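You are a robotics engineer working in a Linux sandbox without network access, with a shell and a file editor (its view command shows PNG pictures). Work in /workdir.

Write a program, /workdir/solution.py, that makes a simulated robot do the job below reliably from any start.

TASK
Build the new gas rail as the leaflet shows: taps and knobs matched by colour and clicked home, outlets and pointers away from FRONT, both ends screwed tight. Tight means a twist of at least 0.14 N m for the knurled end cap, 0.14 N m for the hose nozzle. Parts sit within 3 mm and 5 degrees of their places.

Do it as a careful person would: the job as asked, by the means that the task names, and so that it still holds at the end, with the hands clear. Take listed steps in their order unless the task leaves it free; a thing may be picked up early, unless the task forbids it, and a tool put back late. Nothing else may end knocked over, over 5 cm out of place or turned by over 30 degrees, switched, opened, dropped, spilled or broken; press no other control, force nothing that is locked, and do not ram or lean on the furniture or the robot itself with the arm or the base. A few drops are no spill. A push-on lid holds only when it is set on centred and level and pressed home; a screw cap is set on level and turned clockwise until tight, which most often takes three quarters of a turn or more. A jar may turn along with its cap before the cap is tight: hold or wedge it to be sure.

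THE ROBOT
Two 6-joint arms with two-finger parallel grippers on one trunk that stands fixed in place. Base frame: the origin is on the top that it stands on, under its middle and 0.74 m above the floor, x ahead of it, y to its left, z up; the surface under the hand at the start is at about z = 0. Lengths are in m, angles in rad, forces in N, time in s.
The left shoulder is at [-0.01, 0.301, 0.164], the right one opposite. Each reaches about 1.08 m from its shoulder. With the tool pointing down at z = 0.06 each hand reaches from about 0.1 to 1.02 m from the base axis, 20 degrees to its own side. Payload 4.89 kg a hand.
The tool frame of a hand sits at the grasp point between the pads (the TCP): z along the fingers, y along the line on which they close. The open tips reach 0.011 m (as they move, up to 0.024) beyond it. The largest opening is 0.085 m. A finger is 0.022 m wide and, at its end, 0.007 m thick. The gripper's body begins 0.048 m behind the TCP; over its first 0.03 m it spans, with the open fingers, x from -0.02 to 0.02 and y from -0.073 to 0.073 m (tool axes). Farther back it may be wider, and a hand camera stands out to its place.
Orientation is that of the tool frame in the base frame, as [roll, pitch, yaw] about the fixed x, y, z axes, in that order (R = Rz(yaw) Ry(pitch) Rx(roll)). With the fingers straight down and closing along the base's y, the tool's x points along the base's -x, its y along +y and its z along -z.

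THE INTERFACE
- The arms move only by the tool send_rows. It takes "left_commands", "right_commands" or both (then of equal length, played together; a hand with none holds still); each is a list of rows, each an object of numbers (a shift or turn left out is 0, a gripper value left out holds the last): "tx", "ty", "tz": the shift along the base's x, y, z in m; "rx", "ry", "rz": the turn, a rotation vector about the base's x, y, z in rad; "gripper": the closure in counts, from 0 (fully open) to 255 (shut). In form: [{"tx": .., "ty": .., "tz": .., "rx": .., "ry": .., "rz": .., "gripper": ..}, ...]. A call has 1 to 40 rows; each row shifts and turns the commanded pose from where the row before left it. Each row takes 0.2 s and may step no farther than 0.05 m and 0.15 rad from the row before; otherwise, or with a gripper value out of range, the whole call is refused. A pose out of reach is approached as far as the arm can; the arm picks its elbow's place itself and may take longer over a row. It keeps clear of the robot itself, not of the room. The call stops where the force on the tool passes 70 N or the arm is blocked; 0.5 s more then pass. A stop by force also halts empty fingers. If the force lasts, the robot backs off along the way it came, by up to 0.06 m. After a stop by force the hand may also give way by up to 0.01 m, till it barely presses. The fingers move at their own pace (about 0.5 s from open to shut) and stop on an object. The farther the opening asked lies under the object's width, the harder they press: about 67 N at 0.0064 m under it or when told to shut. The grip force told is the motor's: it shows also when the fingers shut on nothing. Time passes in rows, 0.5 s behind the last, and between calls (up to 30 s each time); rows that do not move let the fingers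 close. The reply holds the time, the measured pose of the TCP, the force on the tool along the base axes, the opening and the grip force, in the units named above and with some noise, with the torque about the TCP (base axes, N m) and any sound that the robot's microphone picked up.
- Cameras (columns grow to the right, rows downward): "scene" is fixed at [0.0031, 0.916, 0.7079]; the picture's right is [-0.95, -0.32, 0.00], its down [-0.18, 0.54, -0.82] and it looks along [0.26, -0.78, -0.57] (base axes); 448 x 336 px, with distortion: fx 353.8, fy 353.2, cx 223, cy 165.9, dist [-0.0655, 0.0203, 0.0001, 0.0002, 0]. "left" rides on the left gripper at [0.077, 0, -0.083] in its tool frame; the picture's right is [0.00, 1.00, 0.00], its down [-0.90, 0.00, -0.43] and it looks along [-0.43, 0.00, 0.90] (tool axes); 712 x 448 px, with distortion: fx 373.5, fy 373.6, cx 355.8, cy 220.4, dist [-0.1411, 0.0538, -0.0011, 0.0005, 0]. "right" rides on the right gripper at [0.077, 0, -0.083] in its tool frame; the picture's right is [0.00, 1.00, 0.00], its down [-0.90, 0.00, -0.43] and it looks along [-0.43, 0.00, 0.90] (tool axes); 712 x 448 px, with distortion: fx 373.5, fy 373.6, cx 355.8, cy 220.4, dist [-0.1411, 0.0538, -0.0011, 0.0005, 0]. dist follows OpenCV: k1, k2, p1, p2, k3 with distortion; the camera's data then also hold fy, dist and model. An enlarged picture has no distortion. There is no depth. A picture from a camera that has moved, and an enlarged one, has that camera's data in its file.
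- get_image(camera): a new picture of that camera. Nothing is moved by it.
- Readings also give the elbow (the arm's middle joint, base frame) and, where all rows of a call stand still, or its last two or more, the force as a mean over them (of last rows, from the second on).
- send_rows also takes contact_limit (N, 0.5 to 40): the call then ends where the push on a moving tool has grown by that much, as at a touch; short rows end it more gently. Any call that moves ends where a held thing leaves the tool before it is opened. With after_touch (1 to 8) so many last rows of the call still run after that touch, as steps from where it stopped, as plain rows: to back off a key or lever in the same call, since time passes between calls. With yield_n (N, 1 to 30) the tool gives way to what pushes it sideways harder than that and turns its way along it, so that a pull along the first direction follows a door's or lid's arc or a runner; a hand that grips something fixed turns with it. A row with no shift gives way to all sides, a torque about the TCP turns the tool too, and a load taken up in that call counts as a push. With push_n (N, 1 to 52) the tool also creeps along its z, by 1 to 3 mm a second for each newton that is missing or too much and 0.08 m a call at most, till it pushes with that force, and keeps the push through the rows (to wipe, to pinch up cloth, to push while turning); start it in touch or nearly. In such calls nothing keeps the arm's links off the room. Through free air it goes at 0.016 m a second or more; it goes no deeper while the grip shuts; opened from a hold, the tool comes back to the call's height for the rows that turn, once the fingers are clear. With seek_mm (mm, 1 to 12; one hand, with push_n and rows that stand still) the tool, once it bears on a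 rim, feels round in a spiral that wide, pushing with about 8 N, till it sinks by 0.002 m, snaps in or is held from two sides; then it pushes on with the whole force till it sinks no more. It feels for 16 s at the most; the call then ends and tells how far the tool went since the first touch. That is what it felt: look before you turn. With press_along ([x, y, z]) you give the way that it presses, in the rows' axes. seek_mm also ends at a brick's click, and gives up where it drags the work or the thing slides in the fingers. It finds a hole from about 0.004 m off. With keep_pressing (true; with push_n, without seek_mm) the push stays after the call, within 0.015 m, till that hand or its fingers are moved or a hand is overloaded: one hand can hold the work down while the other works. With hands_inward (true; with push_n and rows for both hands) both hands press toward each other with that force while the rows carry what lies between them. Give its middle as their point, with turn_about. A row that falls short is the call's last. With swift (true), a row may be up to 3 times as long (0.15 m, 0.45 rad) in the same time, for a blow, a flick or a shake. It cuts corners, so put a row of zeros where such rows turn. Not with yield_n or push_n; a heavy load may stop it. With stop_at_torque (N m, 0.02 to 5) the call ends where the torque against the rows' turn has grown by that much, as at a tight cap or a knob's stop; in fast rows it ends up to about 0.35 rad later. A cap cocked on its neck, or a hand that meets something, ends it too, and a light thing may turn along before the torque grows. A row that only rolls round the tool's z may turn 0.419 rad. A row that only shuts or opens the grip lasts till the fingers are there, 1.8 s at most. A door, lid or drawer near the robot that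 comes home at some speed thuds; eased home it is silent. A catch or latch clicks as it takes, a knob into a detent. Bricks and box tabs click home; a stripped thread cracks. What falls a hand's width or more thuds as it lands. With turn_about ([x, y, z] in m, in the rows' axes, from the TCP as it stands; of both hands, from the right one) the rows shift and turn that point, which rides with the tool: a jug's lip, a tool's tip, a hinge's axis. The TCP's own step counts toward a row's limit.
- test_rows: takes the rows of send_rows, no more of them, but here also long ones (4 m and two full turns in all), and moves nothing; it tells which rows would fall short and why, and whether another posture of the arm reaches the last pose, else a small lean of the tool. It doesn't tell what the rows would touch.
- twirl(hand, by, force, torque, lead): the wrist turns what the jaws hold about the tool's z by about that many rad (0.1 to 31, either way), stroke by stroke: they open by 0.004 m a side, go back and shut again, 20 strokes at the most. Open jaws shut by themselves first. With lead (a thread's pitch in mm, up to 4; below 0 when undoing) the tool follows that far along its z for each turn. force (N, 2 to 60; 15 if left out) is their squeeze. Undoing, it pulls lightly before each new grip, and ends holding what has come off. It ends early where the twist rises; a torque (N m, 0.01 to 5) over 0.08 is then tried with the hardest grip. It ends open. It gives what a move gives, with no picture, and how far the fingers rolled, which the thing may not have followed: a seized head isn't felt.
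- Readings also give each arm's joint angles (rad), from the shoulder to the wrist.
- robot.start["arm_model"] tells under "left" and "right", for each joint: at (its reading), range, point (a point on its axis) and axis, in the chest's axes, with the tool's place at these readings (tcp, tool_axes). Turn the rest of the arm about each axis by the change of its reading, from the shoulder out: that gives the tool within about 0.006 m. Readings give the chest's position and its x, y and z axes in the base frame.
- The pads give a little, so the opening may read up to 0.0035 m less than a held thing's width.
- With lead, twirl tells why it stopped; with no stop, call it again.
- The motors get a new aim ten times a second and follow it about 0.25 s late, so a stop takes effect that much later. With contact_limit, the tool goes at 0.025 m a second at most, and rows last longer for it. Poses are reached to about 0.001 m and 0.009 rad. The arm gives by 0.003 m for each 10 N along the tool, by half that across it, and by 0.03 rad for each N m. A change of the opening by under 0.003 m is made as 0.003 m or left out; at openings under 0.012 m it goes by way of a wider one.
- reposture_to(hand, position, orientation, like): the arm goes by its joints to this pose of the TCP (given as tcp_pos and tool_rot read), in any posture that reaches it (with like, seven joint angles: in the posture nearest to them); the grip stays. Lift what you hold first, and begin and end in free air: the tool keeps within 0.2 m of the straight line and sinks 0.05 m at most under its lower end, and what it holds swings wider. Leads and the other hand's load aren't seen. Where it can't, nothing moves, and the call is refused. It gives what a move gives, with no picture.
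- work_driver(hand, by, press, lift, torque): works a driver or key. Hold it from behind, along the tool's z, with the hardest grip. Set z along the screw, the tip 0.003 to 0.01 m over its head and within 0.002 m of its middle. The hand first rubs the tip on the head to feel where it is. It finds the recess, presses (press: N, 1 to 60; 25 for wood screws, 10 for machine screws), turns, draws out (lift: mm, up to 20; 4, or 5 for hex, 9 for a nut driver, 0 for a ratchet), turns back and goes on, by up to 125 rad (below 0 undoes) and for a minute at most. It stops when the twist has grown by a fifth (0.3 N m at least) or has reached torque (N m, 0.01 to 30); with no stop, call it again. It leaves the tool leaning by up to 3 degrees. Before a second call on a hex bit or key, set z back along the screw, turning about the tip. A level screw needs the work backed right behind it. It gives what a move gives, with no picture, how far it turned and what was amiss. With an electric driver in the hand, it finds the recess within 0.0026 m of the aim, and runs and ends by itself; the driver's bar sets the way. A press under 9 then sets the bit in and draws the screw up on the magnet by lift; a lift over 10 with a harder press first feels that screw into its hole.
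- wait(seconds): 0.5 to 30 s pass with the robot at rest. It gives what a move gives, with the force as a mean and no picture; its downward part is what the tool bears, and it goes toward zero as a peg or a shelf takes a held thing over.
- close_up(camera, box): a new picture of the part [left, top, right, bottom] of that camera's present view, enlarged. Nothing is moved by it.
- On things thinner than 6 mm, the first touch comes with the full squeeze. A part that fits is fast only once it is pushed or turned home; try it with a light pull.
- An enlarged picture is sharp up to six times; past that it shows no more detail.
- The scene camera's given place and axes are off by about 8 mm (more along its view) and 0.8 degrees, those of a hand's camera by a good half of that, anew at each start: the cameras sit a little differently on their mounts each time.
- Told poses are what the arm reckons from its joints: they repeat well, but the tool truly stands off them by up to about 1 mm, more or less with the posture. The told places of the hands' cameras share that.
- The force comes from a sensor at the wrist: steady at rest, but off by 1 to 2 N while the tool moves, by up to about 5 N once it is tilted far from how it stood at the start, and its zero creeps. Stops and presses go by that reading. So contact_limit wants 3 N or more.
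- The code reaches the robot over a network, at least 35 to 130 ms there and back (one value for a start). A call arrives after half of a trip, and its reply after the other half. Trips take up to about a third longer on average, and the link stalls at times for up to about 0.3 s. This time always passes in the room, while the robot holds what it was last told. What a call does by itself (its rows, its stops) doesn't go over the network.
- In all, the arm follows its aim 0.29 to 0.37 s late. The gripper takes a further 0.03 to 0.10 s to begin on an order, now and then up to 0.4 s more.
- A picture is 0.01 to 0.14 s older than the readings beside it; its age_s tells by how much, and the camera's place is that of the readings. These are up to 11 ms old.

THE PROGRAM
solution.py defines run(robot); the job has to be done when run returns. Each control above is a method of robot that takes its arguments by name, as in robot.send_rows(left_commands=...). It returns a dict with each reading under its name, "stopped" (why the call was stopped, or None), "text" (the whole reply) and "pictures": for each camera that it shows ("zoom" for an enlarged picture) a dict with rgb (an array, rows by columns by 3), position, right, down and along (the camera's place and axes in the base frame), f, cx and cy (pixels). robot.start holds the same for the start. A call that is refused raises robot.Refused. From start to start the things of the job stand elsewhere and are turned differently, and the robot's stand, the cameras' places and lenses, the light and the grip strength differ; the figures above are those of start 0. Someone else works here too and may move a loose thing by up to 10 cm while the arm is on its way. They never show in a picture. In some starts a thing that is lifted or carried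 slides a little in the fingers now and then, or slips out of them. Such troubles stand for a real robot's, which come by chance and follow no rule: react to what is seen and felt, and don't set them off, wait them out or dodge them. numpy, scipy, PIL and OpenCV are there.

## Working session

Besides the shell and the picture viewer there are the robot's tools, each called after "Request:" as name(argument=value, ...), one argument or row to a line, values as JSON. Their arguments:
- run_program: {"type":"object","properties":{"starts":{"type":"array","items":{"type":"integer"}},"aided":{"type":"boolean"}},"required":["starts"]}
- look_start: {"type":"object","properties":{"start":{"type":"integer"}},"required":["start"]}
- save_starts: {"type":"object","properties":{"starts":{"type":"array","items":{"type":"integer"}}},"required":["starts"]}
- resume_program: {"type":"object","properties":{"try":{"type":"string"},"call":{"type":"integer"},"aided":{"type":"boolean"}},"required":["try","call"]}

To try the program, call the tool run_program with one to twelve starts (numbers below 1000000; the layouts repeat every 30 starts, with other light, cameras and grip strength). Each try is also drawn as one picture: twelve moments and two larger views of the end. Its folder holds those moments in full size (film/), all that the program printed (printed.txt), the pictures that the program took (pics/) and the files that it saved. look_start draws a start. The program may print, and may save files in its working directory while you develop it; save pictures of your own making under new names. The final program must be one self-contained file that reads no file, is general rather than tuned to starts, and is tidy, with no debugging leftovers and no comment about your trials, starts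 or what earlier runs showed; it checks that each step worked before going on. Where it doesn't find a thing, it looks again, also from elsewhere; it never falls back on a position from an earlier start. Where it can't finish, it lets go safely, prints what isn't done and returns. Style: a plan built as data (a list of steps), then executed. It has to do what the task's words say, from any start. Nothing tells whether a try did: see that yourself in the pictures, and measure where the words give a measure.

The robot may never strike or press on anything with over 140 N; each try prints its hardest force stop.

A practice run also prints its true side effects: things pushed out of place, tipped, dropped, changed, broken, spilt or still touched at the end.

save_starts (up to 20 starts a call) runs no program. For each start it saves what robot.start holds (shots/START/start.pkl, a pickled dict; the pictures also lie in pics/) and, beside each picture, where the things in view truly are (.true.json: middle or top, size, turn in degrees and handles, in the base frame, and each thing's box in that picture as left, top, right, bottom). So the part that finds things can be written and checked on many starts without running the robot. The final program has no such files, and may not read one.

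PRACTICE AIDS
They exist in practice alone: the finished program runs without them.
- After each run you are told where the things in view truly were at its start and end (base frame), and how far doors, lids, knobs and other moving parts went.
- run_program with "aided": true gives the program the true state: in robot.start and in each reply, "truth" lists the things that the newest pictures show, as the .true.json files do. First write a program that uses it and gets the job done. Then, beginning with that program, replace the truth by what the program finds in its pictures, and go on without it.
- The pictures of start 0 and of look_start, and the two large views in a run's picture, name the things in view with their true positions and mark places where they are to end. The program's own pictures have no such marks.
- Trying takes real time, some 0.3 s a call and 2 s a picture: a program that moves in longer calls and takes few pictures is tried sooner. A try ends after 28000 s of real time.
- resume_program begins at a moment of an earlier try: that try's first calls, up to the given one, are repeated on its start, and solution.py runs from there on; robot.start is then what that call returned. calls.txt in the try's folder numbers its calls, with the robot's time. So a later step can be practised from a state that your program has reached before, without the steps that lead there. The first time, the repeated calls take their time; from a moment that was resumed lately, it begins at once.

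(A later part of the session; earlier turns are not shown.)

```bash
cd /workdir && sed -n 620,1180p main.py
```

```text
def peaks(view, image, least):
    """The pixels at which a patch of about a part's size stands out in the image, strongest first."""
    scale = view.bench_scale
    soft = cv2.GaussianBlur(image, (0, 0), 10 * scale)
    xx, xy, yy = (cv2.Sobel(soft, -1, *order) / 4 for order in ((2, 0), (1, 1), (0, 2)))
    merit = -((xx + yy) / 2 + np.hypot((xx - yy) / 2, xy)) * (10 * scale) ** 2
    found = np.argwhere((merit == cv2.dilate(merit, np.ones((int(24 * scale),) * 2))) & (merit > least))[:, ::-1]
    return sorted(found, key=lambda pixel: -sample(merit, pixel))


def blobs(view):
    """Small things that differ from their surroundings: (pixel, shares of some colours), strongest first."""
    ground = cv2.medianBlur(np.uint8(255 * view.roots), int(35 * view.bench_scale) * 2 + 1) / np.float32(255)
    contrast = norm(view.smooth - ground @ HUE_WEIGHTS.T, axis=2).clip(0, 0.15)
    shares = {name: cv2.GaussianBlur(view.colour(name), (0, 0), 8 * view.bench_scale)
              for name in ('red', 'black', 'brass', 'blue')}
    return [(pixel, {name: sample(share, pixel) for name, share in shares.items()})
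            for pixel in peaks(view, contrast, 0.012)]


def suspects(shares):
    """The kinds of part that a blob with these shares of colour may be."""
    red, black, brass, blue = itemgetter('red', 'black', 'brass', 'blue')(shares)
    likely = dict(switch=red > .25, knob=black > .25, tap=brass > .03, nozzle=brass > .03,
                  cap=red < .25 and brass < .15 and blue < .5)
    return [kind for kind in KINDS if likely[kind.family]]


def standing_free(view, thing):
    """The share of bare ground round a thing."""
    margin = np.ones((2 * int(3 * view.scale(thing.middle)) + 1,) * 2)
    mask = cv2.dilate(view.silhouette([(thing.kind.shape, thing.pose)]), margin)
    surface = thing.kind.shape.surface
    bare = view.free * view.colour('plain') * (1 - view.colour(surface) * (surface != 'steel'))
    return bare[cv2.dilate(mask, None) > mask].mean() if mask.any() else 0


def sunk(thing, terrain):
    """How deep a thing reaches into the bench, leaving aside what it only grazes with its sides."""
    points = apply(thing.pose, thing.kind.body)
    core = points + (thing.middle - points) * [0.5, 0.5, 0]
    return (terrain(core) - core[:, 2]).max()


def plausibility(thing, terrain):
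    """1 if a thing would stay as it lies; less if it would tip over, and least if it is sunk into the bench."""
    if sunk(thing, terrain) > 4 * MM:
        return 0.3
    points = apply(thing.pose, thing.kind.body)
    feet = np.float32(points[points[:, 2] < terrain(points) + 2.5 * MM, :2] / MM)
    steady = len(feet) and cv2.pointPolygonTest(cv2.convexHull(feet), tuple(thing.middle[:2] / MM), True) > -2
    return 1 if steady else 0.6


def recognise(view, ways, point, terrain):
    """The part that best explains the picture near a point; each way is a kind and its own direction that is up."""
    levels, slack = np.unique(terrain(point + ring(22, 0))), [5, 5, 0.5, 4, 4, 10]

    def resting(kind, rotation, place, level):
        height = level - ((kind.body - kind.shape.middle) @ rotation[2]).min()
        return frame(view.ground(view.pixels(place), height) - rotation @ kind.shape.middle, rotation)

    def settled(kind, pose, level):
        rotation = align(pose[:3, 2], Z) @ pose[:3, :3] if angle(pose[:3, 2], Z) < 9 * DEG else pose[:3, :3]
        return resting(kind, rotation, apply(pose, kind.shape.middle), level)

    def sketch(kind, up):
        rotations = spins(1 if kind.round and abs(up[2]) > 0.99 else 24)[:, :3, :3] @ align(up, Z)
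        slid = [slide(view, kind.shape, resting(kind, rotation, point, levels.mean()), 18, 2) for rotation in rotations]
        slid.sort(key=itemgetter(0), reverse=True)
        return slid[0][0], kind, up, [pose for _, pose in slid[:4]]

    def fits(kind, up, guesses):
        rough = polish([view], kind.shape, guesses, slack, rounds=3)[1]
        for level in levels:
            pose = polish([view], kind.shape, [settled(kind, rough, level)], slack, rounds=2)[1]
            thing = Thing(kind, settled(kind, pose, level))
            likely = (1 if up is kind.rests[0] else 0.85) * plausibility(thing, terrain)
            shown = ramp(view.share_shown(kind.shape, thing.pose), 0.3, 0.8)
            thing.score = score(view, kind.shape, thing.pose) * standing_free(view, thing) * likely * shown
            yield thing

    sketches = sorted((sketch(*way) for way in ways), key=itemgetter(0))
    things = [thing for merit, *way in sketches[-4:] if merit > max(0.1, 0.6 * sketches[-1][0]) for thing in fits(*way)]
    return max(things, key=attrgetter('score'), default=None)


def likeness(view, surface, point):
    """A coarse picture and its zoom: 1 on this surface and on what it encloses, 0 where hidden, -1 elsewhere."""
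    zoom = 0.7 / view.scale(point)
    found, free = (cv2.resize(np.float32(image), None, fx=zoom, fy=zoom, interpolation=cv2.INTER_AREA)
                   for image in (view.colour(surface), view.free))
    enclosed = binary_fill_holes(cv2.morphologyEx(np.uint8(found > 0.3), cv2.MORPH_CLOSE, np.ones((5, 5))))
    return (2 * np.maximum(found, cv2.erode(np.uint8(enclosed), None)) - 1) * free, zoom


def locate(views, surface, point):
    """The place near a point, or above it, at which several views agree on a patch of this surface."""
    places = point + np.array(list(product(range(-36, 37, 3), range(-36, 37, 3), range(-15, 90, 3)))) * MM
    merit = -6 * norm(places - point, axis=1)
    for view in views:
        image, zoom = likeness(view, surface, point)
        patches = cv2.GaussianBlur(image, (0, 0), 7) - 0.8 * cv2.GaussianBlur(image, (0, 0), 22)
        merit += sample(patches, view.pixels(places) * zoom)
    return places[merit.argmax()]


def triangulate(views, kind, point, terrain):
    """The part of this kind that best explains several views of a point, however it lies and whatever it lies on."""
    shape, slack, chance = kind.shape, [3, 3, 3, 8, 8, 8], np.random.default_rng(0)
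    places = point + np.array(list(product(np.arange(-10.5, 11, 1.5), repeat=3))) * MM
    coarse = [(view, *likeness(view, shape.surface, point)) for view in views]

    def match(rotation):
        """How much of the right colour the silhouettes cover at their best place, and the pose there."""
        pose, covered = frame(point - rotation @ shape.middle, rotation), 0
        for view, image, zoom in coarse:
            stencil = np.zeros((61, 61), np.float32)
            for solid in shape.solids:
                corners = (view.pixels(apply(pose, solid)) - view.pixels(point)) * zoom + 30
                cv2.fillConvexPoly(stencil, cv2.convexHull(np.int32(16 * corners)), 1, shift=4)
            covered += sample(cv2.filter2D(image, -1, stencil), view.pixels(places) * zoom)
        return covered.max(), shifted(pose, places[covered.argmax()] - point)

    def climbed(best):
        for spread in np.linspace(9, 2, 20) * DEG:
            best = max(best, match(turn(chance.normal(size=3) * spread) @ best[1][:3, :3]), key=itemgetter(0))
        return best[1]

    def merit(fit):
        covered = max(match(fit[1][:3, :3])[0], 1)
        return fit[0] * covered ** 2 * ramp(sunk(Thing(kind, fit[1]), terrain), 0.012, 0.003)

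    rough = sorted(map(match, Rotation.random(1200, chance).as_matrix()), key=itemgetter(0))
    single = [recognise(view, [(kind, up) for up in leaning(*range(0, 181, 15))], point, terrain) for view in views]
    guesses = [*map(climbed, rough[-24:]), *(thing.pose for thing in single if thing)]
    _, pose = max((polish(views, shape, [guess], slack, rounds=1) for guess in guesses), key=merit)
    best, pose = polish(views, shape, [pose], slack)
    shown = max(view.share_shown(shape, pose) for view in views)
    return Thing(kind, pose, best * ramp(shown, 0.3, 0.8), studied=True)


def fit_rail(view, shape, guess, slack, reaches):
    """The score and the pose of the rail's shape, which stands flat on the board."""
    pose = refine([view], shape, shifted(guess, -guess[2, 3] * Z), [slack, slack, 0.1, 0.02, 0.02, slack / 3], reaches)
    return score(view, shape, pose), pose


def search_rail(view):
    """The score and the pose of the rail, wherever it stands in the picture."""
    guesses = [slide(view, RAIL, guess, 20, 2.5)[1]
               for blueness in (0.8, 0.6) for guess in rail_guesses(view, blueness)]
    fits = [fit_rail(view, RAIL, guess, 5, (4, 3, 2, 1.5, 1, 0.7, 0.5)) for guess in guesses
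            if view.share_shown(RAIL, guess) > 0.9]
    return max(fits, key=itemgetter(0), default=(0, None))


def rail_guesses(view, blueness):
    """Poses of the rail, either way round, for each blue patch of about its plate's size."""
    blue = cv2.morphologyEx(np.uint8(view.colour('plate') > blueness), cv2.MORPH_CLOSE, np.ones((41, 41)))
    for border in cv2.findContours(blue, cv2.RETR_EXTERNAL, cv2.CHAIN_APPROX_SIMPLE)[0]:
        corners = cv2.boxPoints(cv2.minAreaRect(np.float32(view.ground(border[:, 0], 0.024)[:, :2] / MM))) * MM
        across, along = sorted(np.diff(corners[:3], axis=0), key=norm)
        if 0.05 < norm(across) < 0.12 and 0.27 < norm(along) < 0.38:
            yield from frame([*corners.mean(0), 0], turn(np.arctan2(-along[0], along[1]) * Z)) @ spins(2)


def balance_colours(view, board):
    """Learns the camera's colour cast from the bare wood."""
    points = apply(board, np.array(list(product(range(-140, 141, 10), range(-390, 391, 10), [12]))) * MM)
    pixels = view.pixels(points[view.shows(points)])
    view.camera.tint = view.camera.tint + [np.median(sample(tone, pixels)) for tone in view.tones[:3]] - np.r_[WOOD, 0]


def calibrate(views, rail, own_view, tool):
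    """Sets the camera's mount so that the views agree on the rail, and its own view shows the pads where they are.

    Returns the rail's pose and the misfit in mm."""
    def placed(x):
        return nudged(shifted(rail, -rail[2, 3] * Z), rail[:3, 3], np.r_[x[6:8], 0, 0, 0, x[8]])

    def sighting(view, shape, place, weight):
        pose = slide(view, shape, place(best), reach, reach / 8)[1]
        pose = refine([view], shape, pose, np.array([10, 10, 8, 1, 1, 2]) * reach / 20, reaches)
        points, pixels, normals = view.outline(shape, pose)
        normals *= weight * (sample(view.free, pixels) / view.scale(apply(pose, points)))[:, None]
        return lambda x: ((view.pixels(apply(place(x), points)) - pixels) * normals).sum(1)

    def misfit(x):
        own_view.camera.mount = frame(x[:3] * MM, turn(x[3:6] * DEG))
        return np.concatenate([errors(x) for errors in sightings] + [x[:6] / np.repeat([5, 0.6], 3)])

    best = np.zeros(9)
    for reach, reaches in ((20, (5, 4, 3, 2, 2, 1.5, 1, 1)), (4, (2, 1.5, 1, 1)), (1, (1, 0.7, 0.5))):
        sightings = [sighting(view, RAIL, placed, 1) for view in views]
        if reach < 20:
            sightings.append(sighting(own_view, PADS, lambda _: tool, 6))
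        best = least_squares(misfit, best).x
        spread = np.sqrt(np.mean(misfit(best) ** 2))
    return placed(best), spread


# ---------------------------------------------------------------- arms

OPEN = 0.0852
RELEASE_GAP = 0.012
GIVE = np.array([0.15, 0.15, 0.3]) * MM    # how far the arm gives for each newton
STILL = np.zeros((1, 6))
DRAWN_BACK = [0, -0.3, 1.03, 0.73, np.pi / 2, 0]    # joint angles with the hand held high and near
PARKED = [1.9, *DRAWN_BACK[1:]]    # the same swung round, so that the shoulder too is out of the other arm's way


class Setback(Exception):
    """Something did not go as planned; the step may be tried again."""


def step_between(before, after):
    return np.r_[after[:3, 3] - before[:3, 3], turn_between(before, after)]


def divided(step, longest=0.045, widest=0.14):
    count = int(max(norm(step[:3]) / longest, norm(step[3:]) / widest)) + 1
    return np.tile(step / count, (count, 1))


class Arm:
    """One arm with its gripper and camera."""

    def __init__(self, robot, side):
        self.robot, self.side, self.reading = robot, side, robot.start
        model = robot.start['arm_model'][side]
        chest = frame(robot.start['chest position'], np.transpose(robot.start['chest axes']))
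        axes, pivots, self.zero, self.limits = (np.array(model[key])[norm(model['axis'], axis=1) > 0.5]
                                                for key in ('axis', 'point', 'at', 'range'))
        self.axes, self.pivots = unit(axes @ chest[:3, :3].T), apply(chest, pivots)
        self.tool = chest @ frame(model['tcp'], Rotation.from_matrix(np.transpose(model['tool_axes'])).as_matrix())
        self.base = self.pivots[0] * [1, 1, 0]
        self.camera = Camera()
        self.eye = inv(self.pose) @ View(robot.start['pictures'][side], self.camera).told
        self.load = None    # the held thing, in the tool's frame
        self.span = 0       # its width between the pads
        self.clicked = False

    def read(self, name):
        return np.array(self.reading[f'{self.side}_{name}'], float)

    @property
    def pose(self):
        return frame(self.read('tcp_pos'), Rotation.from_euler('xyz', self.read('tool_rot')).as_matrix())

    @property
    def opening(self):
        return float(self.read('gripper_width'))

    @property
    def gripping(self):
        return self.read('finger_force') > 5

    @property
    def force(self):
        return self.read('ft_force')

    @property
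    def roll(self):
        return self.read('joint angles')[-1]

    @property
    def parked(self):
        return norm(self.pose[:3, 3] - self.tools([PARKED])[0, :3, 3]) < 0.03

    def links(self, joints):
        """For a stack of joint angles, how each link has moved from the model's posture."""
        moves = [np.eye(4)]
        for pivot, axis, change in zip(self.pivots, self.axes, (joints - self.zero).T):
            rotation = turn(np.outer(change, axis))
            moves.append(moves[-1] @ frame(pivot - rotation @ pivot, rotation))
        return np.stack(moves[1:], 1)

    def tools(self, joints):
        return self.links(joints)[:, -1] @ self.tool

    def joint_places(self, links):
        return np.einsum('njab,jb->nja', links[..., :3, :3], self.pivots) + links[..., :3, 3]

    def solve(self, poses):
        """Joint angles for a stack of tool poses, and how far each posture keeps from the joints' ends."""
        def bearing(pose):
            wrist = pose[..., :3, 3] - 0.24 * pose[..., :3, 2] - self.base
            return np.arctan2(wrist[..., 1], wrist[..., 0])

        joints = np.tile(self.zero, (len(poses), 1))
        joints[:, 0] += (bearing(poses) - bearing(self.tool)) * self.axes[0, 2]
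        for _ in range(14):
            links = self.links(joints)
            tools = links[:, -1] @ self.tool
            axes = np.einsum('njab,jb->nja', links[..., :3, :3], self.axes)
            error = np.c_[poses[:, :3, 3] - tools[:, :3, 3], 0.3 * (poses[:, :3, 2] - tools[:, :3, 2])]
            slopes = np.dstack([np.cross(axes, tools[:, None, :3, 3] - self.joint_places(links)),
                                0.3 * np.cross(axes, tools[:, None, :3, 2])])[:, :5]
            damped = slopes @ slopes.swapaxes(1, 2) + 1e-4 * np.eye(5)
            change = np.linalg.solve(damped, slopes @ error[..., None])[..., 0]
            joints[:, :5] += change / np.maximum(1, abs(change).max(1, keepdims=True) / 0.4)
        now, wanted = tools[:, :3, 0], poses[:, :3, 0]
        roll = joints[:, 5] + np.arctan2((np.cross(now, wanted) * axes[:, 5]).sum(1), (now * wanted).sum(1))
        joints[:, 5] = (roll + np.pi) % (2 * np.pi) - np.pi
        bends = np.c_[joints[:, 2] - 0.2, np.sin(joints[:, 4]) - 0.1]    # elbow and wrist must not straighten
        leeway = np.c_[joints - self.limits[:, 0], self.limits[:, 1] - joints, bends]
        return joints, np.where(norm(error, axis=1) < 2 * MM, leeway.min(1), -1)

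    def balls(self, joints, opening, load=None):
        """Centres and radii of balls round the hand, what it holds, the wrist and the forearm."""
        links, hand = self.links(joints), hand_balls(opening)
        if load:
            hand = np.vstack([hand, np.pad(apply(load.pose, load.kind.shape.points[::7]), ((0, 0), (0, 1)))])
        elbow, forearm, wrist = self.joint_places(links).swapaxes(0, 1)[2:5]
        arm = np.stack([wrist, forearm, 0.7 * forearm + 0.3 * elbow], 1)
        return np.hstack([apply(links[:, -1] @ self.tool, hand[:, :3]), arm]), np.r_[hand[:, 3], 0.065, 0.065, 0.055]

    def rows(self, steps):
        names = 'tx', 'ty', 'tz', 'rx', 'ry', 'rz'
        return {f'{self.side}_commands': [dict(zip(names, map(float, step))) for step in steps]}

    def allows(self, poses):
        """Whether the robot finds the way through these poses clear of itself."""
        steps = [step_between(*pair) for pair in zip([self.pose, *poses], poses)]
        return 'short' not in self.robot.test_rows(**self.rows(steps))['text']

    def send(self, steps, opening=None, **limits):
        """Runs the steps; returns why they were stopped, if they were."""
        for first in range(0, len(steps), 40):
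            rows = self.rows(steps[first:first + 40])
            if opening is not None and not self.load:
                rows[f'{self.side}_commands'][0]['gripper'] = round(255 * (1 - float(np.clip(opening / OPEN, 0, 1))))
            self.reading = self.robot.send_rows(**rows, **limits)
            self.clicked |= 'snap' in str(self.reading.get('heard'))
            if self.load and self.opening < self.span - 0.005:
                name, self.load = self.load.kind.name, None
                raise Setback(f'the {name} slipped out of the fingers')
            if self.reading['stopped']:
                return self.reading['stopped']
        return None

    def follow(self, *legs, opening=None):
        """Moves through free air along legs of poses, with a pause after each leg."""
        steps, here = [], self.pose
        for leg in legs:
            for pose in leg:
                steps.append(divided(step_between(here, pose)))
                here = pose
            steps.append(STILL)
        stop = self.send(np.vstack(steps), opening)
        if stop or norm(step_between(self.pose, here) / np.repeat([0.005, 0.04], 3)) > 1:
            raise Setback(f'the {self.side} hand did not get to its place ({stop})')

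    def move(self, pose, opening=None):
        self.follow([pose], opening=opening)

    def home_in(self, pose):
        """Goes to a pose, and makes up for the joints' sticking."""
        for _ in range(3):
            self.move(pose)
            if norm(self.pose[:2, 3] - pose[:2, 3]) < 0.4 * MM:
                return

    def rise(self, by):
        self.move(shifted(self.pose, by * Z))

    def lower(self, by, pace=0.002):
        """Goes down until it touches something; returns how far it went."""
        start = self.pose[2, 3]
        self.send(divided(np.r_[-by * Z, 0, 0, 0], pace), contact_limit=6)
        return start - self.pose[2, 3]

    def give_way(self, idle, push=0):
        """Moves so that the tool bears no side force and presses down with about so many newtons."""
        self.send([np.r_[(self.force - idle - push * Z) * GIVE, 0, 0, 0]])

    def press(self):
        """Presses down, harder and harder, until there is a click or the grip gives; says whether it clicked."""
        idle, start = self.force, self.pose[2, 3]
        for _ in range(20):
            push = self.force[2] - idle[2]
            if self.clicked or push > 60 or self.pose[2, 3] < start - 0.009:
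                break
            self.give_way(idle, push + 6)
        for _ in range(2):
            self.give_way(idle)
        return self.clicked

    def grip(self, opening):
        self.send(STILL, opening)

    def let_go(self):
        self.load = None
        self.grip(self.opening + RELEASE_GAP)

    def nearest(self, poses):
        """The one of these tool poses that takes the least turning."""
        return min(poses, key=lambda pose: norm(turn_between(self.pose, pose)))

    def overhead(self, position, heading=0):
        """The tool's pose that makes its camera look straight down from a position."""
        rotation = turn(heading * DEG * Z) @ DOWN @ align(self.eye[:3, 2], Z)
        return frame(position - rotation @ self.eye[:3, 3], rotation)

    def picture(self, point=None, half=0.04):
        """A view by the hand's camera, enlarged round a point if one is given."""
        if point is None:
            return View(self.robot.get_image(camera=self.side)['pictures'][self.side], self.camera)
        plain = self.robot.start['pictures'][self.side]
        seen, lens = apply(inv(self.pose @ self.eye @ self.camera.mount), point), lens_matrix(plain)
        pixel = cv2.projectPoints(seen[None], np.zeros(3), np.zeros(3), lens, np.array(plain['dist']))[0].ravel()
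        whole = np.array(plain['rgb'].shape[1::-1])
        size = whole * np.clip(2 * half * plain['f'] / seen[2] / whole[1], 1 / 6, 1)
        corner = np.clip(pixel - size / 2, 0, whole - size)
        box = [int(edge) for edge in np.r_[corner, corner + size]]
        return View(self.robot.close_up(camera=self.side, box=box)['pictures']['zoom'], self.camera)


# ---------------------------------------------------------------- grips

LOOK_FROM = 0.09    # the height above a grip from which the hand looks at it
STEEPEST = 66 * DEG    # the most that the hand leans
FAN = dome((90, 24), (60, 12), (30, 8), (0, 1))


class Obstacles:
    """Convex solids, each taken to reach down to the table: what clears them can also be lifted straight off."""

    def __init__(self, solids, heading):
        self.fan = np.float32(FAN @ heading.T)
        self.extents = np.float32([(solid @ self.fan.T).max(0) for solid in solids])

    def room(self, centres, radii, margin):
        """For each set of balls: below 0 if it comes within the margin, 1 if it has ample room at its sides."""
        ample = np.float32(0.0003 + 0.008 * norm(FAN[:, :2], axis=1))
        reach = np.float32(centres) @ self.fan.T - np.float32(radii + margin)[:, None]
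        result, nearest = np.ones(len(centres)), reach.min(0)
        for extent in self.extents:
            near = ((nearest - extent) / ample).max(1) < 1
            if near.any():
                result = np.minimum(result, ((reach[:, near] - extent) / ample).max(2).min(1))
        return result


@dataclass(eq=False)
class Grip:
    """A way to take a thing."""
    arm: Arm
    tool: np.ndarray
    load: Thing    # the thing in the tool's frame
    width: float
    opening: float
    cost: float
    stopover: np.ndarray = None    # poses at which the thing is to be set down, if it can't go straight to its seat


def slant(hold):
    """The angle between a held part's axis and the fingers."""
    return np.arccos(np.clip(-hold[..., 2, 2], -1, 1))


def closings(thing, handle):
    """The directions, about level, along which the fingers can close on a handle."""
    axis = thing.pose[:3, 2]
    if handle.closing != 'round':
        directions = [axis if handle.closing == 'ends' else thing.pose[:3, 1]]
    else:
        level = unit(np.cross(Z, axis) + 1e-3 * Y)
        directions = turn(np.outer(np.arange(0, 180, 15) * DEG if abs(axis[2]) > 0.8 else [0], axis)) @ level
    return [side * direction for direction in directions for side in (1, -1) if abs(direction[2]) < 0.6]


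def alike(tools, tool):
    """Which of these tool poses put the fingers about where that one does."""
    near = norm(tools[:, :3, 3] - tool[:3, 3], axis=1) < 0.015
    return near & (abs(tools[:, :3, 1] @ tool[:3, 1]) > 0.9) & (tools[:, :3, 2] @ tool[:3, 2] > 0.95)


def holds(thing, handle, failed):
    """Ways to close the fingers on a handle: their costs, the tool's poses and the thing's poses in the tool."""
    poses, directions, tip = [thing.pose], closings(thing, handle), finger_reach(handle.width)
    if not directions:
        return []
    if thing.kind is SWITCH:
        poses.append(thing.pose @ frame(2 * SWITCH.shape.middle, turn(np.pi * Y)))
    poses, closing, lean, offset, depth = map(np.array, zip(*product(
        poses, directions, range(-60, 61, 10), (-8, -4, 0, 4, 8), np.arange(1, 18, 1.5))))
    down = unit(np.cross(np.cross(Z, closing), closing))
    rotation = turn(closing * (lean * DEG)[:, None]) @ np.dstack([np.cross(closing, down), closing, down])
    tools = frame(apply(poses, handle.patch).mean(1), rotation)
    tools = tools @ frame(np.outer(offset * MM, X) + np.outer(depth * MM - tip, Z))
    held = inv(tools) @ poses
    x, _, z = np.moveaxis(apply(held, handle.patch), -1, 0)
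    covered = (ramp(abs(x), 0.0115, 0.009) * ramp(z, tip, tip - MM)).mean(1)
    pad = np.array(list(product((-0.011, 0.011), [0], (tip, tip - 0.03))))
    above = apply(inv(held), pad)[..., 2].min(1) > handle.patch[:, 2].min() - 0.2 * MM
    outermost = handle.closing == 'ends' or handle.width > np.ptp(thing.kind.body[:, 1]) - 0.002
    camera_low = 0.2 * (lean < -15) + 0.8 * (held[:, 0, 2] < -0.25)
    cost = 2.5 * (1 - covered) + (offset / 12) ** 2 + (lean / 70) ** 2 + (slant(held) / (55 * DEG)) ** 2 + camera_low
    cost += (closing[:, 2] / 0.35) ** 2 + sum(2 * alike(tools, tool) for tool in failed)
    good = (covered > 0.4) & (above | (outermost & (slant(held) > STEEPEST)))
    return [(cost[i] + handle.cost, tools[i], held[i], handle.width) for i in np.flatnonzero(good)]


def strain(arm, tools, opening, obstacles):
    """The cost of each of these tool poses for the arm; infinite where it can't go there from above."""
    (joints, leeway), (_, leeway_above) = arm.solve(tools), arm.solve(shifted(tools, LOOK_FROM * Z))
    leeway = np.minimum(leeway, leeway_above)
    room = obstacles.room(*arm.balls(joints, opening), 2.5 * MM)
    crowding = ramp(norm(tools[:, :2, 3] - arm.base[:2] * [1, -1], axis=1), 0.25, 0.1)    # near the other arm's foot
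    cost = 1 - room + 0.5 * ramp(leeway, 0.5, 0.1) + 0.04 * abs(joints[:, 5] - arm.roll) + 2 * crowding
    return np.where((room > 0) & (leeway > 0.1), cost, np.inf)


def handy(goals, load):
    """The tool's poses that bring a load to these goals with the fingers neither too flat nor one under the other."""
    tools = goals @ inv(load.pose)
    return tools[(tools[:, 2, 2] < -np.cos(STEEPEST)) & (abs(tools[:, 2, 1]) < 0.15)]


def grips(arms, thing, obstacles, preferred, failed):
    """Grips that clear the obstacles, roughly best first, one for each arm, handle and direction."""
    ways = sorted((way for handle in thing.kind.handles for way in holds(thing, handle, failed)), key=itemgetter(0))
    given = set()
    for first in range(0, len(ways), 300):
        batch, found = ways[first:first + 300], []
        for width, arm, (gap, risk) in product({way[3] for way in batch}, arms, ((0.016, 0), (0.008, 0.4))):
            costs, tools, held, _ = map(np.array, zip(*(way for way in batch if way[3] == width)))
            costs += strain(arm, tools, width + gap, obstacles) + risk + 0.5 * (arm is not preferred)
            found += [Grip(arm, tools[i], Thing(thing.kind, held[i]), width, width + gap, costs[i])
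                      for i in np.flatnonzero(costs < np.inf)]
        for grip in sorted(found, key=lambda grip: grip.cost):
            direction = grip.arm.side, grip.width, *grip.tool[:3, :3].round(2).flat, *grip.load.pose[:3, 2].round(2)
            if direction not in given:
                given.add(direction)
                yield grip


# ---------------------------------------------------------------- the job

SEARCH_SPOTS = [(0.43, 0.03), (0.43, -0.12), (0.43, 0.18), (0.33, 0.03), (0.47, 0.03)]    # in the base frame
SURVEY_SPOTS = dict(right=[(0.05, -0.22), (-0.08, -0.2)], left=[(0.05, 0.1), (0.05, 0.37)])    # on the board
LOOKOUTS = np.array(list(product((0.08, -0.07), (-0.33, -0.2, -0.07, 0.1, 0.25, 0.37))))    # on the board
SIDE_VIEWS = [(0, .14), (0, -.14), (-.13, 0), (0, 0), *product((-.07, .07), (.1, -.1))]    # from a part, best first
CLEARANCES = [*product(np.arange(0.06, 0.45, 0.02), [0.012]), (0.3, -0.005)]    # heights and margins for a way across
TIGHT = 0.18    # N m, with a margin over the 0.14 that is asked


class Job:
    """The robot at the bench, and what it knows of the work."""

    def __init__(self, robot):
        self.arms = {side: Arm(robot, side) for side in ('left', 'right')}
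        self.arm = self.arms['right']    # the arm at work; the other one is parked
        self.rail = self.board = None
        self.loose = []      # the parts that have been seen lying about
        self.filled = []     # the seats that have their part
        self.fastened = set()
        self.stands = {}     # where in the rack each tap was seen standing
```

```bash
cd /workdir && sed -n 1180,1745p main.py
```

```text
        self.stands = {}     # where in the rack each tap was seen standing
        self.seat = None     # the seat that is being filled
        self.retrying = False
        self.taken = None    # the grip by which the held part was taken
        self.failed = []     # the tool's poses of grips that came to nothing
        self.mishap = np.zeros(2)    # where on the board the hand was at the last setback

    # ------------------------------------------------------------ moving about

    def built(self, but=None):
        return [(seat.kind.shape, seat.pose(self.rail)) for seat in self.filled if seat is not but]

    def obstacles(self, but=None):
        posts = MAST + [arm.base + lathe((78, 0), (78, 235)) for arm in self.arms.values()]
        if self.board is None:
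            return Obstacles(posts + [block((-900, -900, 0), (900, 900, 150))], np.eye(3))
        things = [(BOARD, self.board), (PLATE, self.rail), (MANIFOLD, self.rail), *self.built(but)]
        things += [(thing.kind.shape, thing.pose) for thing in self.loose if thing is not but]
        solids = [apply(pose, solid) for shape, pose in things for solid in shape.solids]
        return Obstacles(posts + solids + [apply(self.board, solid) for solid in SURROUNDINGS], self.board[:3, :3])

    def route(self, goal, opening):
        """The lowest clear way to a pose, or None: up, across, if need be upright and over mid-bench, and down."""
        arm, obstacles = self.arm, self.obstacles()
        upright = [frame([0.33, *pose[1:3, 3]], align(pose[:3, 2], -Z) @ pose[:3, :3]) for pose in (arm.pose, goal)]
        for detour, (height, margin) in product(([], upright), CLEARANCES):
            stops = np.array([shifted(pose, max(0, height - pose[2, 3]) * Z) for pose in (arm.pose, *detour, goal)])
            joints, leeway = arm.solve(stops)
            rows = np.maximum(norm(np.diff(stops[:, :3, 3], axis=0), axis=1) / 0.04,
                              abs(np.diff(joints, axis=0)).max(1) / 0.11)
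            marks = np.r_[0, np.cumsum(rows + 1e-6)]
            at = np.linspace(0, marks[-1], 3 * min(int(marks[-1]) + 1, 34) + 1)
            path = np.transpose([np.interp(at, marks, joint) for joint in joints.T])
            if leeway.min() > 0 and obstacles.room(*arm.balls(path, opening, arm.load), margin).min() > 0:
                return [stops[0], *arm.tools(path[3::3])[:-1], stops[-1], goal]
        return None

    def travel(self, goal, opening=None, then=()):
        """Goes to a pose if there is a way there, and on to the poses that are to follow; says whether it did."""
        arm = self.arm
        poses = self.route(goal, max(arm.opening, opening or 0))
        if poses is None or not arm.allows([*poses, *then]):
            return False
        if poses[0][2, 3] > arm.pose[2, 3] + 0.002:
            arm.move(poses[0])
        arm.follow(poses[1:-1], poses[-1:], opening=opening)
        return True

    def go_above(self, tools, height, opening=None, but=None):
        """Goes to a height over the best of these tool poses; returns that pose."""
        costs = strain(self.arm, tools, opening or self.arm.opening + RELEASE_GAP, self.obstacles(but))
        for i in np.argsort(costs)[:12]:
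            if costs[i] < np.inf and self.travel(shifted(tools[i], height * Z), opening, [tools[i]]):
                return tools[i]
        raise Setback(f'the {self.arm.side} hand has no clear way')

    def swing(self, arm, postures):
        self.arm = arm
        if not all(self.travel(tool, OPEN) for tool in arm.tools(postures)):
            raise Setback(f'the {arm.side} arm cannot be brought round')

    def park(self, arm):
        if not arm.parked:
            self.swing(arm, [DRAWN_BACK, PARKED])

    def use(self, arm):
        for other in self.arms.values():
            if other is not arm:
                self.park(other)
        if arm.parked:
            self.swing(arm, [DRAWN_BACK])
        self.arm = arm
        return arm

    # ------------------------------------------------------------ looking

    def look(self, point=None, half=0.04, behind=()):
        """A view that leaves out what lies behind the fingers and behind some other things."""
        arm = self.arm
        return arm.picture(point, half).hide([(hand_shape(arm.opening), arm.pose), *behind])

    def look_at_rail(self):
        arm = self.arm
        return self.look(behind=[(arm.load.kind.shape, arm.pose @ arm.load.pose)] if arm.load else [])

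    def screens(self, point=None):
        """The parts of the rail that may hide the bench, or a point, from a camera above."""
        return self.built() + ([(MANIFOLD, self.rail)] if point is None or point[2] < 0.06 else [])

    def known(self):
        return [(thing.kind.shape, thing.pose) for thing in self.loose if thing.score > SURE]

    def find_rail(self):
        for x, y in SEARCH_SPOTS:
            if self.travel(self.arm.overhead(np.array([x, y, 0.47])), None if self.arm.load else OPEN):
                view = self.look_at_rail()
                merit, pose = search_rail(view)
                if merit > 0.4:
                    self.rail = pose
                    return view
        raise Setback('the rail is not to be seen')

    def set_up(self, side):
        """Finds the rail and the board, and calibrates this hand's camera on them."""
        arm = self.use(self.arms[side])
        views = [self.find_rail()]
        self.board = self.rail
        for heading, y in ((70, 0.06), (0, 0), (-70, -0.06)):
            if self.travel(self.rail @ frame([0, y, 0.22], turn(heading * DEG * Z) @ DOWN)):
                views.append(self.look_at_rail())
        self.rail, misfit = calibrate(views, self.rail, arm.picture(), arm.pose)
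        if len(views) < 4 or misfit > 1:
            arm.camera.mount = frame()
            raise Setback(f'the {side} camera could not be calibrated')
        view = views[0].hide([(RAIL, self.rail)])
        _, guess = slide(view, BOARD, self.rail, 20, 2.5)
        self.board = refine([view], BOARD, guess, [9, 9, .1, .1, .1, 2], (5, 4, 3, 2, 2))
        balance_colours(view, self.board)

    def check_rail(self):
        """Measures the loose rail anew, with the parts on it, from where the hand is; returns the fit's score."""
        shape = assembly([(RAIL, frame()), *((seat.kind.shape, seat.pose(frame())) for seat in self.filled)])
        merit, pose = fit_rail(self.look_at_rail(), shape, self.rail, 1.5, (3, 2, 1.5, 1, 0.7, 0.5))
        if merit > 0.3:
            self.rail = pose
        return merit

    def hover(self, seat, tools, height, opening=None):
        """Goes over a seat, wherever the rail may have got to; the tool's poses are given in the seat's frame."""
        self.go_above(seat.pose(self.rail) @ tools, height, opening, but=seat)
        if self.check_rail() < 0.5:
            self.find_rail()
            self.go_above(seat.pose(self.rail) @ tools, height, opening, but=seat)
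            self.check_rail()

    def terrain(self, points):
        """The height of the surface under each point."""
        heights = np.zeros(len(points))
        for pose, solid in ((self.board, BOARD.solids[0]), (self.board, BOARD.solids[1]), (self.rail, PLATE.solids[0])):
            within = abs(apply(inv(pose), points) - solid.mean(0)) < np.ptp(solid, axis=0) / 2
            heights[within[:, :2].all(1)] = solid[:, 2].max()
        return heights

    def in_bounds(self, point):
        x, y, _ = apply(inv(self.board), point)
        return x < 0.18 and -0.41 < y < 0.475 and point[0] > 0.02

    def on_bench(self, view, pixel):
        """The point at which a part seen at this pixel would lie; None if it is off the bench or seen too flat."""
        point = view.ground(pixel, 0.022)
        steep = angle(view.pose[:3, 3] - point, Z) < 35 * DEG
        return point if self.in_bounds(point) and steep and view.shows(point) else None

    def note(self, thing):
        """Enters a part in the list of loose ones, unless it is doubtful or better known already."""
        if thing is None or thing.score < SEEN:
            return
        twins = [other for other in self.loose if norm(other.middle - thing.middle) < 0.02]
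        if all(other.score < thing.score for other in twins):
            self.loose = [other for other in self.loose if other not in twins] + [thing]
        if thing.kind.family == 'tap' and thing.upright and thing.score > SURE and not self.seat:
            self.stands[thing.kind] = thing.pose

    def identify(self, point, kinds):
        """The part of one of these kinds, lying in a common way, that a close look shows at a point."""
        view = self.look(point, 0.05, self.screens(point))
        return recognise(view, [(kind, up) for kind in kinds for up in kind.rests], point, self.terrain)

    def study(self, point, kind):
        """The part of this kind, lying in any way, that looks from three sides show at a point."""
        def outlooks(arm):
            tools = np.array([arm.overhead(point + np.r_[offset, 0.26]) for offset in SIDE_VIEWS])
            return tools[strain(arm, tools, OPEN, self.obstacles()) < np.inf]

        views = []
        arm = self.use(max(self.arms.values(), key=lambda arm: (min(len(outlooks(arm)), 4), arm is self.arm)))
        for tool in outlooks(arm):
            if len(views) < 3 and self.travel(tool, OPEN):
                views.append(self.look(point, 0.06, self.built() + self.known()))
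        if len(views) < 2:
            return None
        for place in locate(views, kind.shape.surface, point), point:
            thing = triangulate([view.hide(self.screens(place)) for view in views], kind, place, self.terrain)
            if thing.score > LIKELY and self.in_bounds(thing.middle):
                return thing
        return None

    def scan(self, spot):
        """Looks down from over a spot of the board and brings the list of loose parts up to date; returns the view."""
        arms = sorted(self.arms.values(), key=lambda arm: arm is not self.arm)
        if not any(self.travel(self.use(arm).overhead(apply(self.board, np.r_[spot, 0.42])), OPEN) for arm in arms):
            return None
        view = self.look(behind=self.screens())
        found = blobs(view)

        def at(thing, pixel):
            return norm(view.pixels(thing.middle) - pixel) < 25 * view.scale(thing.middle)

        def gone(thing):
            in_plain_view = self.on_bench(view, view.pixels(thing.middle)) is not None
            return in_plain_view and not any(at(thing, pixel) for pixel, _ in found)

        self.loose = [thing for thing in self.loose if not gone(thing)]
        for pixel, shares in found:
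            point, kinds = self.on_bench(view, pixel), suspects(shares)
            if point is not None and kinds and not any(at(thing, pixel) and thing.score > SURE for thing in self.loose):
                self.note(self.identify(point, kinds))
        return view

    def survey(self, side):
        self.use(self.arms[side])
        for spot in SURVEY_SPOTS[side]:
            self.scan(spot)

    def find(self, kind):
        """The likeliest loose part of this kind; if none is known, looks round, nearest to the last mishap first."""
        def best(least):
            things = [thing for thing in self.loose if thing.kind is kind and thing.score > least]
            return max(things, key=attrgetter('score'), default=None)

        if self.retrying and (doubtful := best(SEEN)):
            self.loose.remove(doubtful)
            self.note(self.study(doubtful.middle, kind) or (doubtful if doubtful.score > SURE else None))
        studied = []
        for spot in sorted(LOOKOUTS, key=lambda spot: norm(spot - self.mishap)):
            if best(LIKELY):
                break
            for thing in self.loose:
                if thing.kind.family == kind.family:    # it may have been taken for one of another colour
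                    thing.score = min(thing.score, SURE)
            view = self.scan(spot)
            pixels = peaks(view, view.colour(kind.shape.surface) * view.hide(self.known()).free, 0.08) if view else []
            points = [self.on_bench(view, pixel) for pixel in pixels]
            for point in [point for point in points if point is not None][:2]:
                if not best(LIKELY) and all(norm(point - other) > 0.025 for other in studied):
                    studied.append(point)
                    self.note(self.study(point, kind))
        if not best(SEEN):
            raise Setback(f'no {kind.name} is to be seen')
        return best(SEEN)

    def look_again(self, thing):
        """The part as it lies now. One look is enough unless it is hard to make out or has given trouble."""
        kind, point = thing.kind, thing.middle
        self.loose.remove(thing)
        if thing.studied:
            view = self.look(point, 0.05, self.screens(point))
            merit, pose = polish([view], kind.shape, [thing.pose], [2, 2, .5, 2, 2, 6])
            seen, enough = Thing(kind, pose, merit, studied=True), merit > max(SEEN, 0.4 * thing.score)
        else:
            seen = self.identify(point, [other for other in KINDS if other.family == kind.family])
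            enough = seen and seen.score > SURE and not self.retrying
        if not enough:
            seen = self.study(point, kind) or seen
        self.note(seen)
        if seen not in self.loose or seen.kind is not kind:
            raise Setback(f'the {kind.name} is not where it was seen')
        return seen

    def check_load(self):
        """Measures how the part lies in the fingers."""
        arm, load = self.arm, self.arm.load
        view = self.look(apply(arm.pose, load.middle), 0.042)
        merit, pose = fit_held(view, load.kind.shape, arm.pose @ load.pose, arm.pose[:3, :3])
        if merit < LIKELY:
            raise Setback(f'the {load.kind.name} is not seen in the fingers')
        load.pose = inv(arm.pose) @ pose

    # ------------------------------------------------------------ taking and putting

    def stopovers(self, thing):
        """Sets of poses at which a part may be set down to be taken anew, the most upright ones first."""
        kind, others = thing.kind, [other.middle for other in self.loose if other is not thing]
        spots = [self.board @ frame([-0.1, y, 0.012]) for y in (0, 0.06, -0.06, 0.12, -0.12)]
        spot = max(spots, key=lambda spot: min([0.1] + [norm(spot[:3, 3] - other) for other in others]))

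        def grounded(poses):
            return spot @ shifted(poses, -np.outer(apply(poses, kind.shape.points)[..., 2].min(1), Z))

        def laid(headings, tilt):
            return grounded((headings[:, None] @ frame(rotation=turn(tilt * Y)) @ spins(24)).reshape(-1, 4, 4))

        if kind.family != 'tap':
            yield spot @ spins(24)
            yield laid(spins(12), kind.steady)
        elif kind in self.stands:
            yield self.stands[kind] @ spins(24)
        yield laid(spins(4)[1::2], np.pi / 2)
        if norm(thing.middle - spot[:3, 3]) > 0.04:    # just as it lies, but with room round it
            yield grounded(spins(12) @ frame(rotation=thing.pose[:3, :3]))

    def choose(self, thing, seat, arms):
        """The best grip by which the part can get to its seat, or else to a better place."""
        obstacles = self.obstacles(but=thing)
        direct = [seat.pose(self.rail) @ seat.spins] if thing.kind.round or thing.upright else []
        options = grips(arms, thing, obstacles, self.arm, self.failed)
        for goals in [*direct, *self.stopovers(thing)]:
            (options, untried), refusals = tee(options), 0
            for grip in untried:
                ends = handy(goals, grip.load)
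                if len(ends) and strain(grip.arm, ends, grip.width + RELEASE_GAP, obstacles).min() < np.inf:
                    self.use(grip.arm)
                    poses = self.route(shifted(grip.tool, LOOK_FROM * Z), grip.opening)
                    if poses and grip.arm.allows([*poses, grip.tool]):
                        grip.stopover = None if direct and goals is direct[0] else goals
                        return grip
                    refusals += 1
                    if refusals > 40:
                        break
        raise Setback(f'there is no way to take the {thing.kind.name}')

    def take(self, seat):
        """Picks up a part for this seat."""
        thing = self.find(seat.kind)
        grip = self.choose(thing, seat, self.arms.values())
        for _ in range(4):
            self.travel(shifted(grip.tool, LOOK_FROM * Z), grip.opening)
            thing = self.look_again(thing)
            grip = self.choose(thing, seat, [grip.arm])
            if norm(grip.arm.pose[:2, 3] - grip.tool[:2, 3]) < 0.025:
                break
        arm = grip.arm
        if not self.travel(shifted(grip.tool, 0.035 * Z), grip.opening):
            raise Setback(f'there is no way to the {thing.kind.name}')
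        self.loose.remove(thing)
        self.failed.append(grip.tool)
        self.descend(grip.tool)
        arm.grip(0)
        if abs(arm.opening - grip.width) > 0.003:
            raise Setback(f'the fingers did not close on the {thing.kind.name}')
        self.failed.pop()
        miss = (grip.tool[:3, 3] - arm.pose[:3, 3]) @ arm.pose[:3, :3] * [1, 0, 1]
        arm.load, arm.span, self.taken = Thing(thing.kind, shifted(grip.load.pose, miss)), arm.opening, grip

    def descend(self, tool):
        """Lowers the open hand to a pose below it."""
        arm, idle = self.arm, self.arm.force
        for _ in range(3):
            arm.lower(arm.pose[2, 3] - tool[2, 3], 0.005)
            if arm.pose[2, 3] < tool[2, 3] + 0.0015:
                return
            if norm(arm.force - idle) > 3:
                break
        raise Setback('the fingers met something on their way down')

    def sink(self, goals, depth, proud=0):
        """Lines the held part up by sight and lowers it to the nearest goal; says whether it went in."""
        arm = self.arm
        self.check_load()
        tool = arm.nearest(goals @ inv(arm.load.pose))

        def left_to_go():
            return arm.pose[2, 3] - tool[2, 3] - proud

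        arm.move(shifted(tool, (depth + 0.009) * Z))
        arm.home_in(shifted(tool, (depth + 0.004) * Z))
        idle, arm.clicked = arm.force, False
        arm.lower(left_to_go() + 0.003)
        if left_to_go() > 0.003:
            arm.send(np.repeat(STILL, 3, 0), push_n=8, seek_mm=4, press_along=[0, 0, -1])
        for _ in range(3):
            arm.give_way(idle, 1)
            if left_to_go() > 0.0025:
                arm.lower(left_to_go())
        if left_to_go() + proud < depth - 0.0065:
            return True
        arm.rise(depth + 0.02 - left_to_go())
        return False

    def set_down(self, goals):
        arm = self.arm
        for _ in range(3):
            self.go_above(handy(goals, arm.load), 0.032)
            if self.sink(goals, 0.012):
                self.loose.append(Thing(arm.load.kind, arm.pose @ arm.load.pose, SURE))
                arm.let_go()
                return
        raise Setback(f'the {arm.load.kind.name} cannot be set down')

    def insert(self, seat):
        arm, kind = self.arm, seat.kind
        depth = kind.entry - kind.home
        for _ in range(3):
            self.hover(seat, seat.spins @ inv(arm.load.pose), depth + 0.02)
            if self.sink(seat.pose(self.rail) @ seat.spins, depth, kind.proud):
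                arm.load = None
                self.filled.append(seat)
                return
        raise Setback(f'the {kind.name} does not go onto its seat')

    def put_on(self, seat):
        """Brings a part to its seat, by way of other places if it has to be turned upright first."""
        self.seat, self.retrying = seat, self.seat is seat
        if self.retrying and seat not in self.filled and not self.arm.load and self.examine(seat)[0] > SURE:
            self.filled.append(seat)    # it fell onto its seat
        for _ in range(5):
            if seat in self.filled:
                return
            if not self.arm.load:
                self.take(seat)
            if self.taken.stopover is None:
                self.insert(seat)
            else:
                self.set_down(self.taken.stopover)
        raise Setback(f'the {seat.kind.name} cannot be turned upright')

    # ------------------------------------------------------------ fastening

    def examine(self, seat):
        """Lets go and looks at a seat from above; returns a score, and the pose of its part in the seat's frame."""
        arm, kind, handle = self.arm, seat.kind, seat.kind.handles[0]
        if arm.gripping:
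            arm.let_go()
        self.hover(seat, handle.top_grips, 0.06, handle.width + RELEASE_GAP)
        home = seat.pose(self.rail)
        view = self.look(apply(home, kind.shape.middle), 0.042)
        guesses = [shifted(home, z * MM * Z) for z in (0, 2.5, 5, 10)]
        merit, pose = polish([view], kind.shape, guesses, [0.5, 0.5, 3, 2, 2, 6])
        return merit, inv(home) @ pose

    def measure(self, seat):
        """The pose, in the seat's frame, of the part that has been put there."""
        merit, pose = self.examine(seat)
        if merit < SEEN:
            self.filled.remove(seat)
            self.fastened.discard(seat)
            raise Setback(f'the {seat.kind.name} is not on its seat')
        return pose

    def regrip(self, seat, handle):
        """Puts the open fingers round a seated part, from straight above."""
        proud = np.clip(self.measure(seat)[2, 3], 0, seat.kind.proud)
        tool = self.arm.nearest(shifted(seat.pose(self.rail), proud * Z) @ handle.top_grips)
        self.arm.move(shifted(tool, 0.03 * Z))
        self.descend(tool)
        self.arm.home_in(tool)

    def click(self, seat):
        """Presses a seated part home; if it slides in the fingers, they take it again above its shoulder."""
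        arm, handles = self.arm, seat.kind.handles
        if seat in self.fastened:
            return
        for handle in handles[0], min(handles, key=lambda handle: handle.width):
            if not arm.gripping or angle(arm.pose[:3, 2], -Z) > 15 * DEG:
                self.regrip(seat, handle)
                arm.grip(0)
            if arm.press():
                self.fastened.add(seat)
                return
            arm.let_go()
        raise Setback(f'the {seat.kind.name} does not click home')

    def screw(self, seat):
        """Turns a seated part clockwise, stroke by stroke, until it resists; then tightens it with the hardest grip."""
        arm, handle = self.arm, seat.kind.handles[0]
        if seat in self.fastened:
            return
        self.regrip(seat, handle)
        lowest = (seat.pose(self.rail) @ handle.top_grips)[0, 2, 3] - 0.001
        sense = np.sign(arm.axes[-1, 2])

        def twist(by, pace, sink=0, **limits):
            steps = divided(np.r_[0, 0, 0, -by * arm.pose[:3, 2]], widest=pace)
            return arm.send(np.vstack([np.r_[-sink * Z, 0, 0, 0], steps]), **limits)

        def wind_back():
            arm.grip(handle.width + 0.009)
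            twist(2.8 - sense * arm.roll, 0.41)

        for stroke in range(7):
            wind_back()
            arm.grip(handle.width - 0.002)
            resists = twist(-5.6, 0.41, np.clip(arm.pose[2, 3] - lowest, 0, 0.0012), stop_at_torque=0.1)
            if resists or stroke > 2:
                if sense * arm.roll < -1.5:
                    wind_back()
                arm.grip(0)
                twist(-1.2, 0.1, stop_at_torque=1.35 * TIGHT)
                if abs(arm.read('ft_torque')[2]) > TIGHT:
                    self.fastened.add(seat)
                    return
        raise Setback(f'the {seat.kind.name} does not get tight')

    def inspect(self, seat):
        """Checks by sight that a part is home and straight; a switch's play on the spindle blurs its height."""
        kind, pose = seat.kind, self.measure(seat)
        error = angle(pose[:3, 2], Z) if kind.round else norm(turn_between(frame(), pose))
        if error > 5 * DEG or abs(pose[2, 3]) > (0.005 if kind is SWITCH else 0.003):
            self.fastened.discard(seat)
            raise Setback(f'the {kind.name} is not home and straight')

    # ------------------------------------------------------------ setbacks

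    def let_go_safely(self):
        """Puts a held part back where it came from, and opens the hand."""
        arm = self.arm
        if arm.load:
            self.failed.append(self.taken.tool)
            self.go_above(self.taken.tool[None], 0.02)
            idle = arm.force
            arm.lower(0.023)
            arm.give_way(idle)
        if arm.gripping:
            arm.let_go()

    def recover(self):
        self.let_go_safely()
        if self.board is not None:
            self.mishap = apply(inv(self.board), self.arm.pose[:3, 3])[:2]
            self.scan(np.clip(self.mishap + [0.05, 0], LOOKOUTS.min(0), LOOKOUTS.max(0)))

    def stand_clear(self, _=None):
        self.let_go_safely()
        for arm in self.arms.values():
            self.park(arm)


# ---------------------------------------------------------------- the plan

@dataclass
class Step:
    title: str
    subject: object
    actions: tuple


SCREWED = Job.put_on, Job.screw, Job.inspect
CLICKED = Job.put_on, Job.click, Job.inspect
SET_ON = Job.put_on, Job.inspect
PLAN = [
    Step('draw both hands back', None, (Job.stand_clear,)),
    *(Step(f'look over the bench with the {side} hand', side, (Job.set_up, Job.survey)) for side in ('right', 'left')),
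    Step('screw on the hose nozzle', Seat(NOZZLE, STUD_Y['nozzle']), SCREWED),
    Step('screw on the end cap', Seat(CAP, STUD_Y['cap']), SCREWED),
    *(Step(f'click in the {colour} tap', Seat(TAPS[colour], y), CLICKED) for colour, y in SOCKET_Y.items()),
    *(Step(f'set a switch on the {colour} tap', Seat(SWITCH, y), SET_ON) for colour, y in SOCKET_Y.items()),
    *(Step(f'click on the {colour} knob', Seat(KNOBS[colour], y), CLICKED) for colour, y in SOCKET_Y.items()),
]
ATTEMPTS = 7


def attempt(robot, job, actions, *subject):
    """Does the actions in turn; says whether they all went through."""
    try:
        for action in actions:
            action(job, *subject)
    except (Setback, robot.Refused) as setback:
        print(f'Setback: {setback}')
        return False
    return True


def carry_out(robot, job, step):
    for _ in range(ATTEMPTS):
        if attempt(robot, job, step.actions, step.subject):
            return True
        attempt(robot, job, [Job.recover])
    return False


def run(robot):
    job, left_to_do = Job(robot), list(PLAN)
    while left_to_do and carry_out(robot, job, left_to_do[0]):
        left_to_do.pop(0)
    attempt(robot, job, [Job.stand_clear])
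    print('Not done: ' + '; '.join(step.title for step in left_to_do) if left_to_do else 'The gas rail is built.')
```

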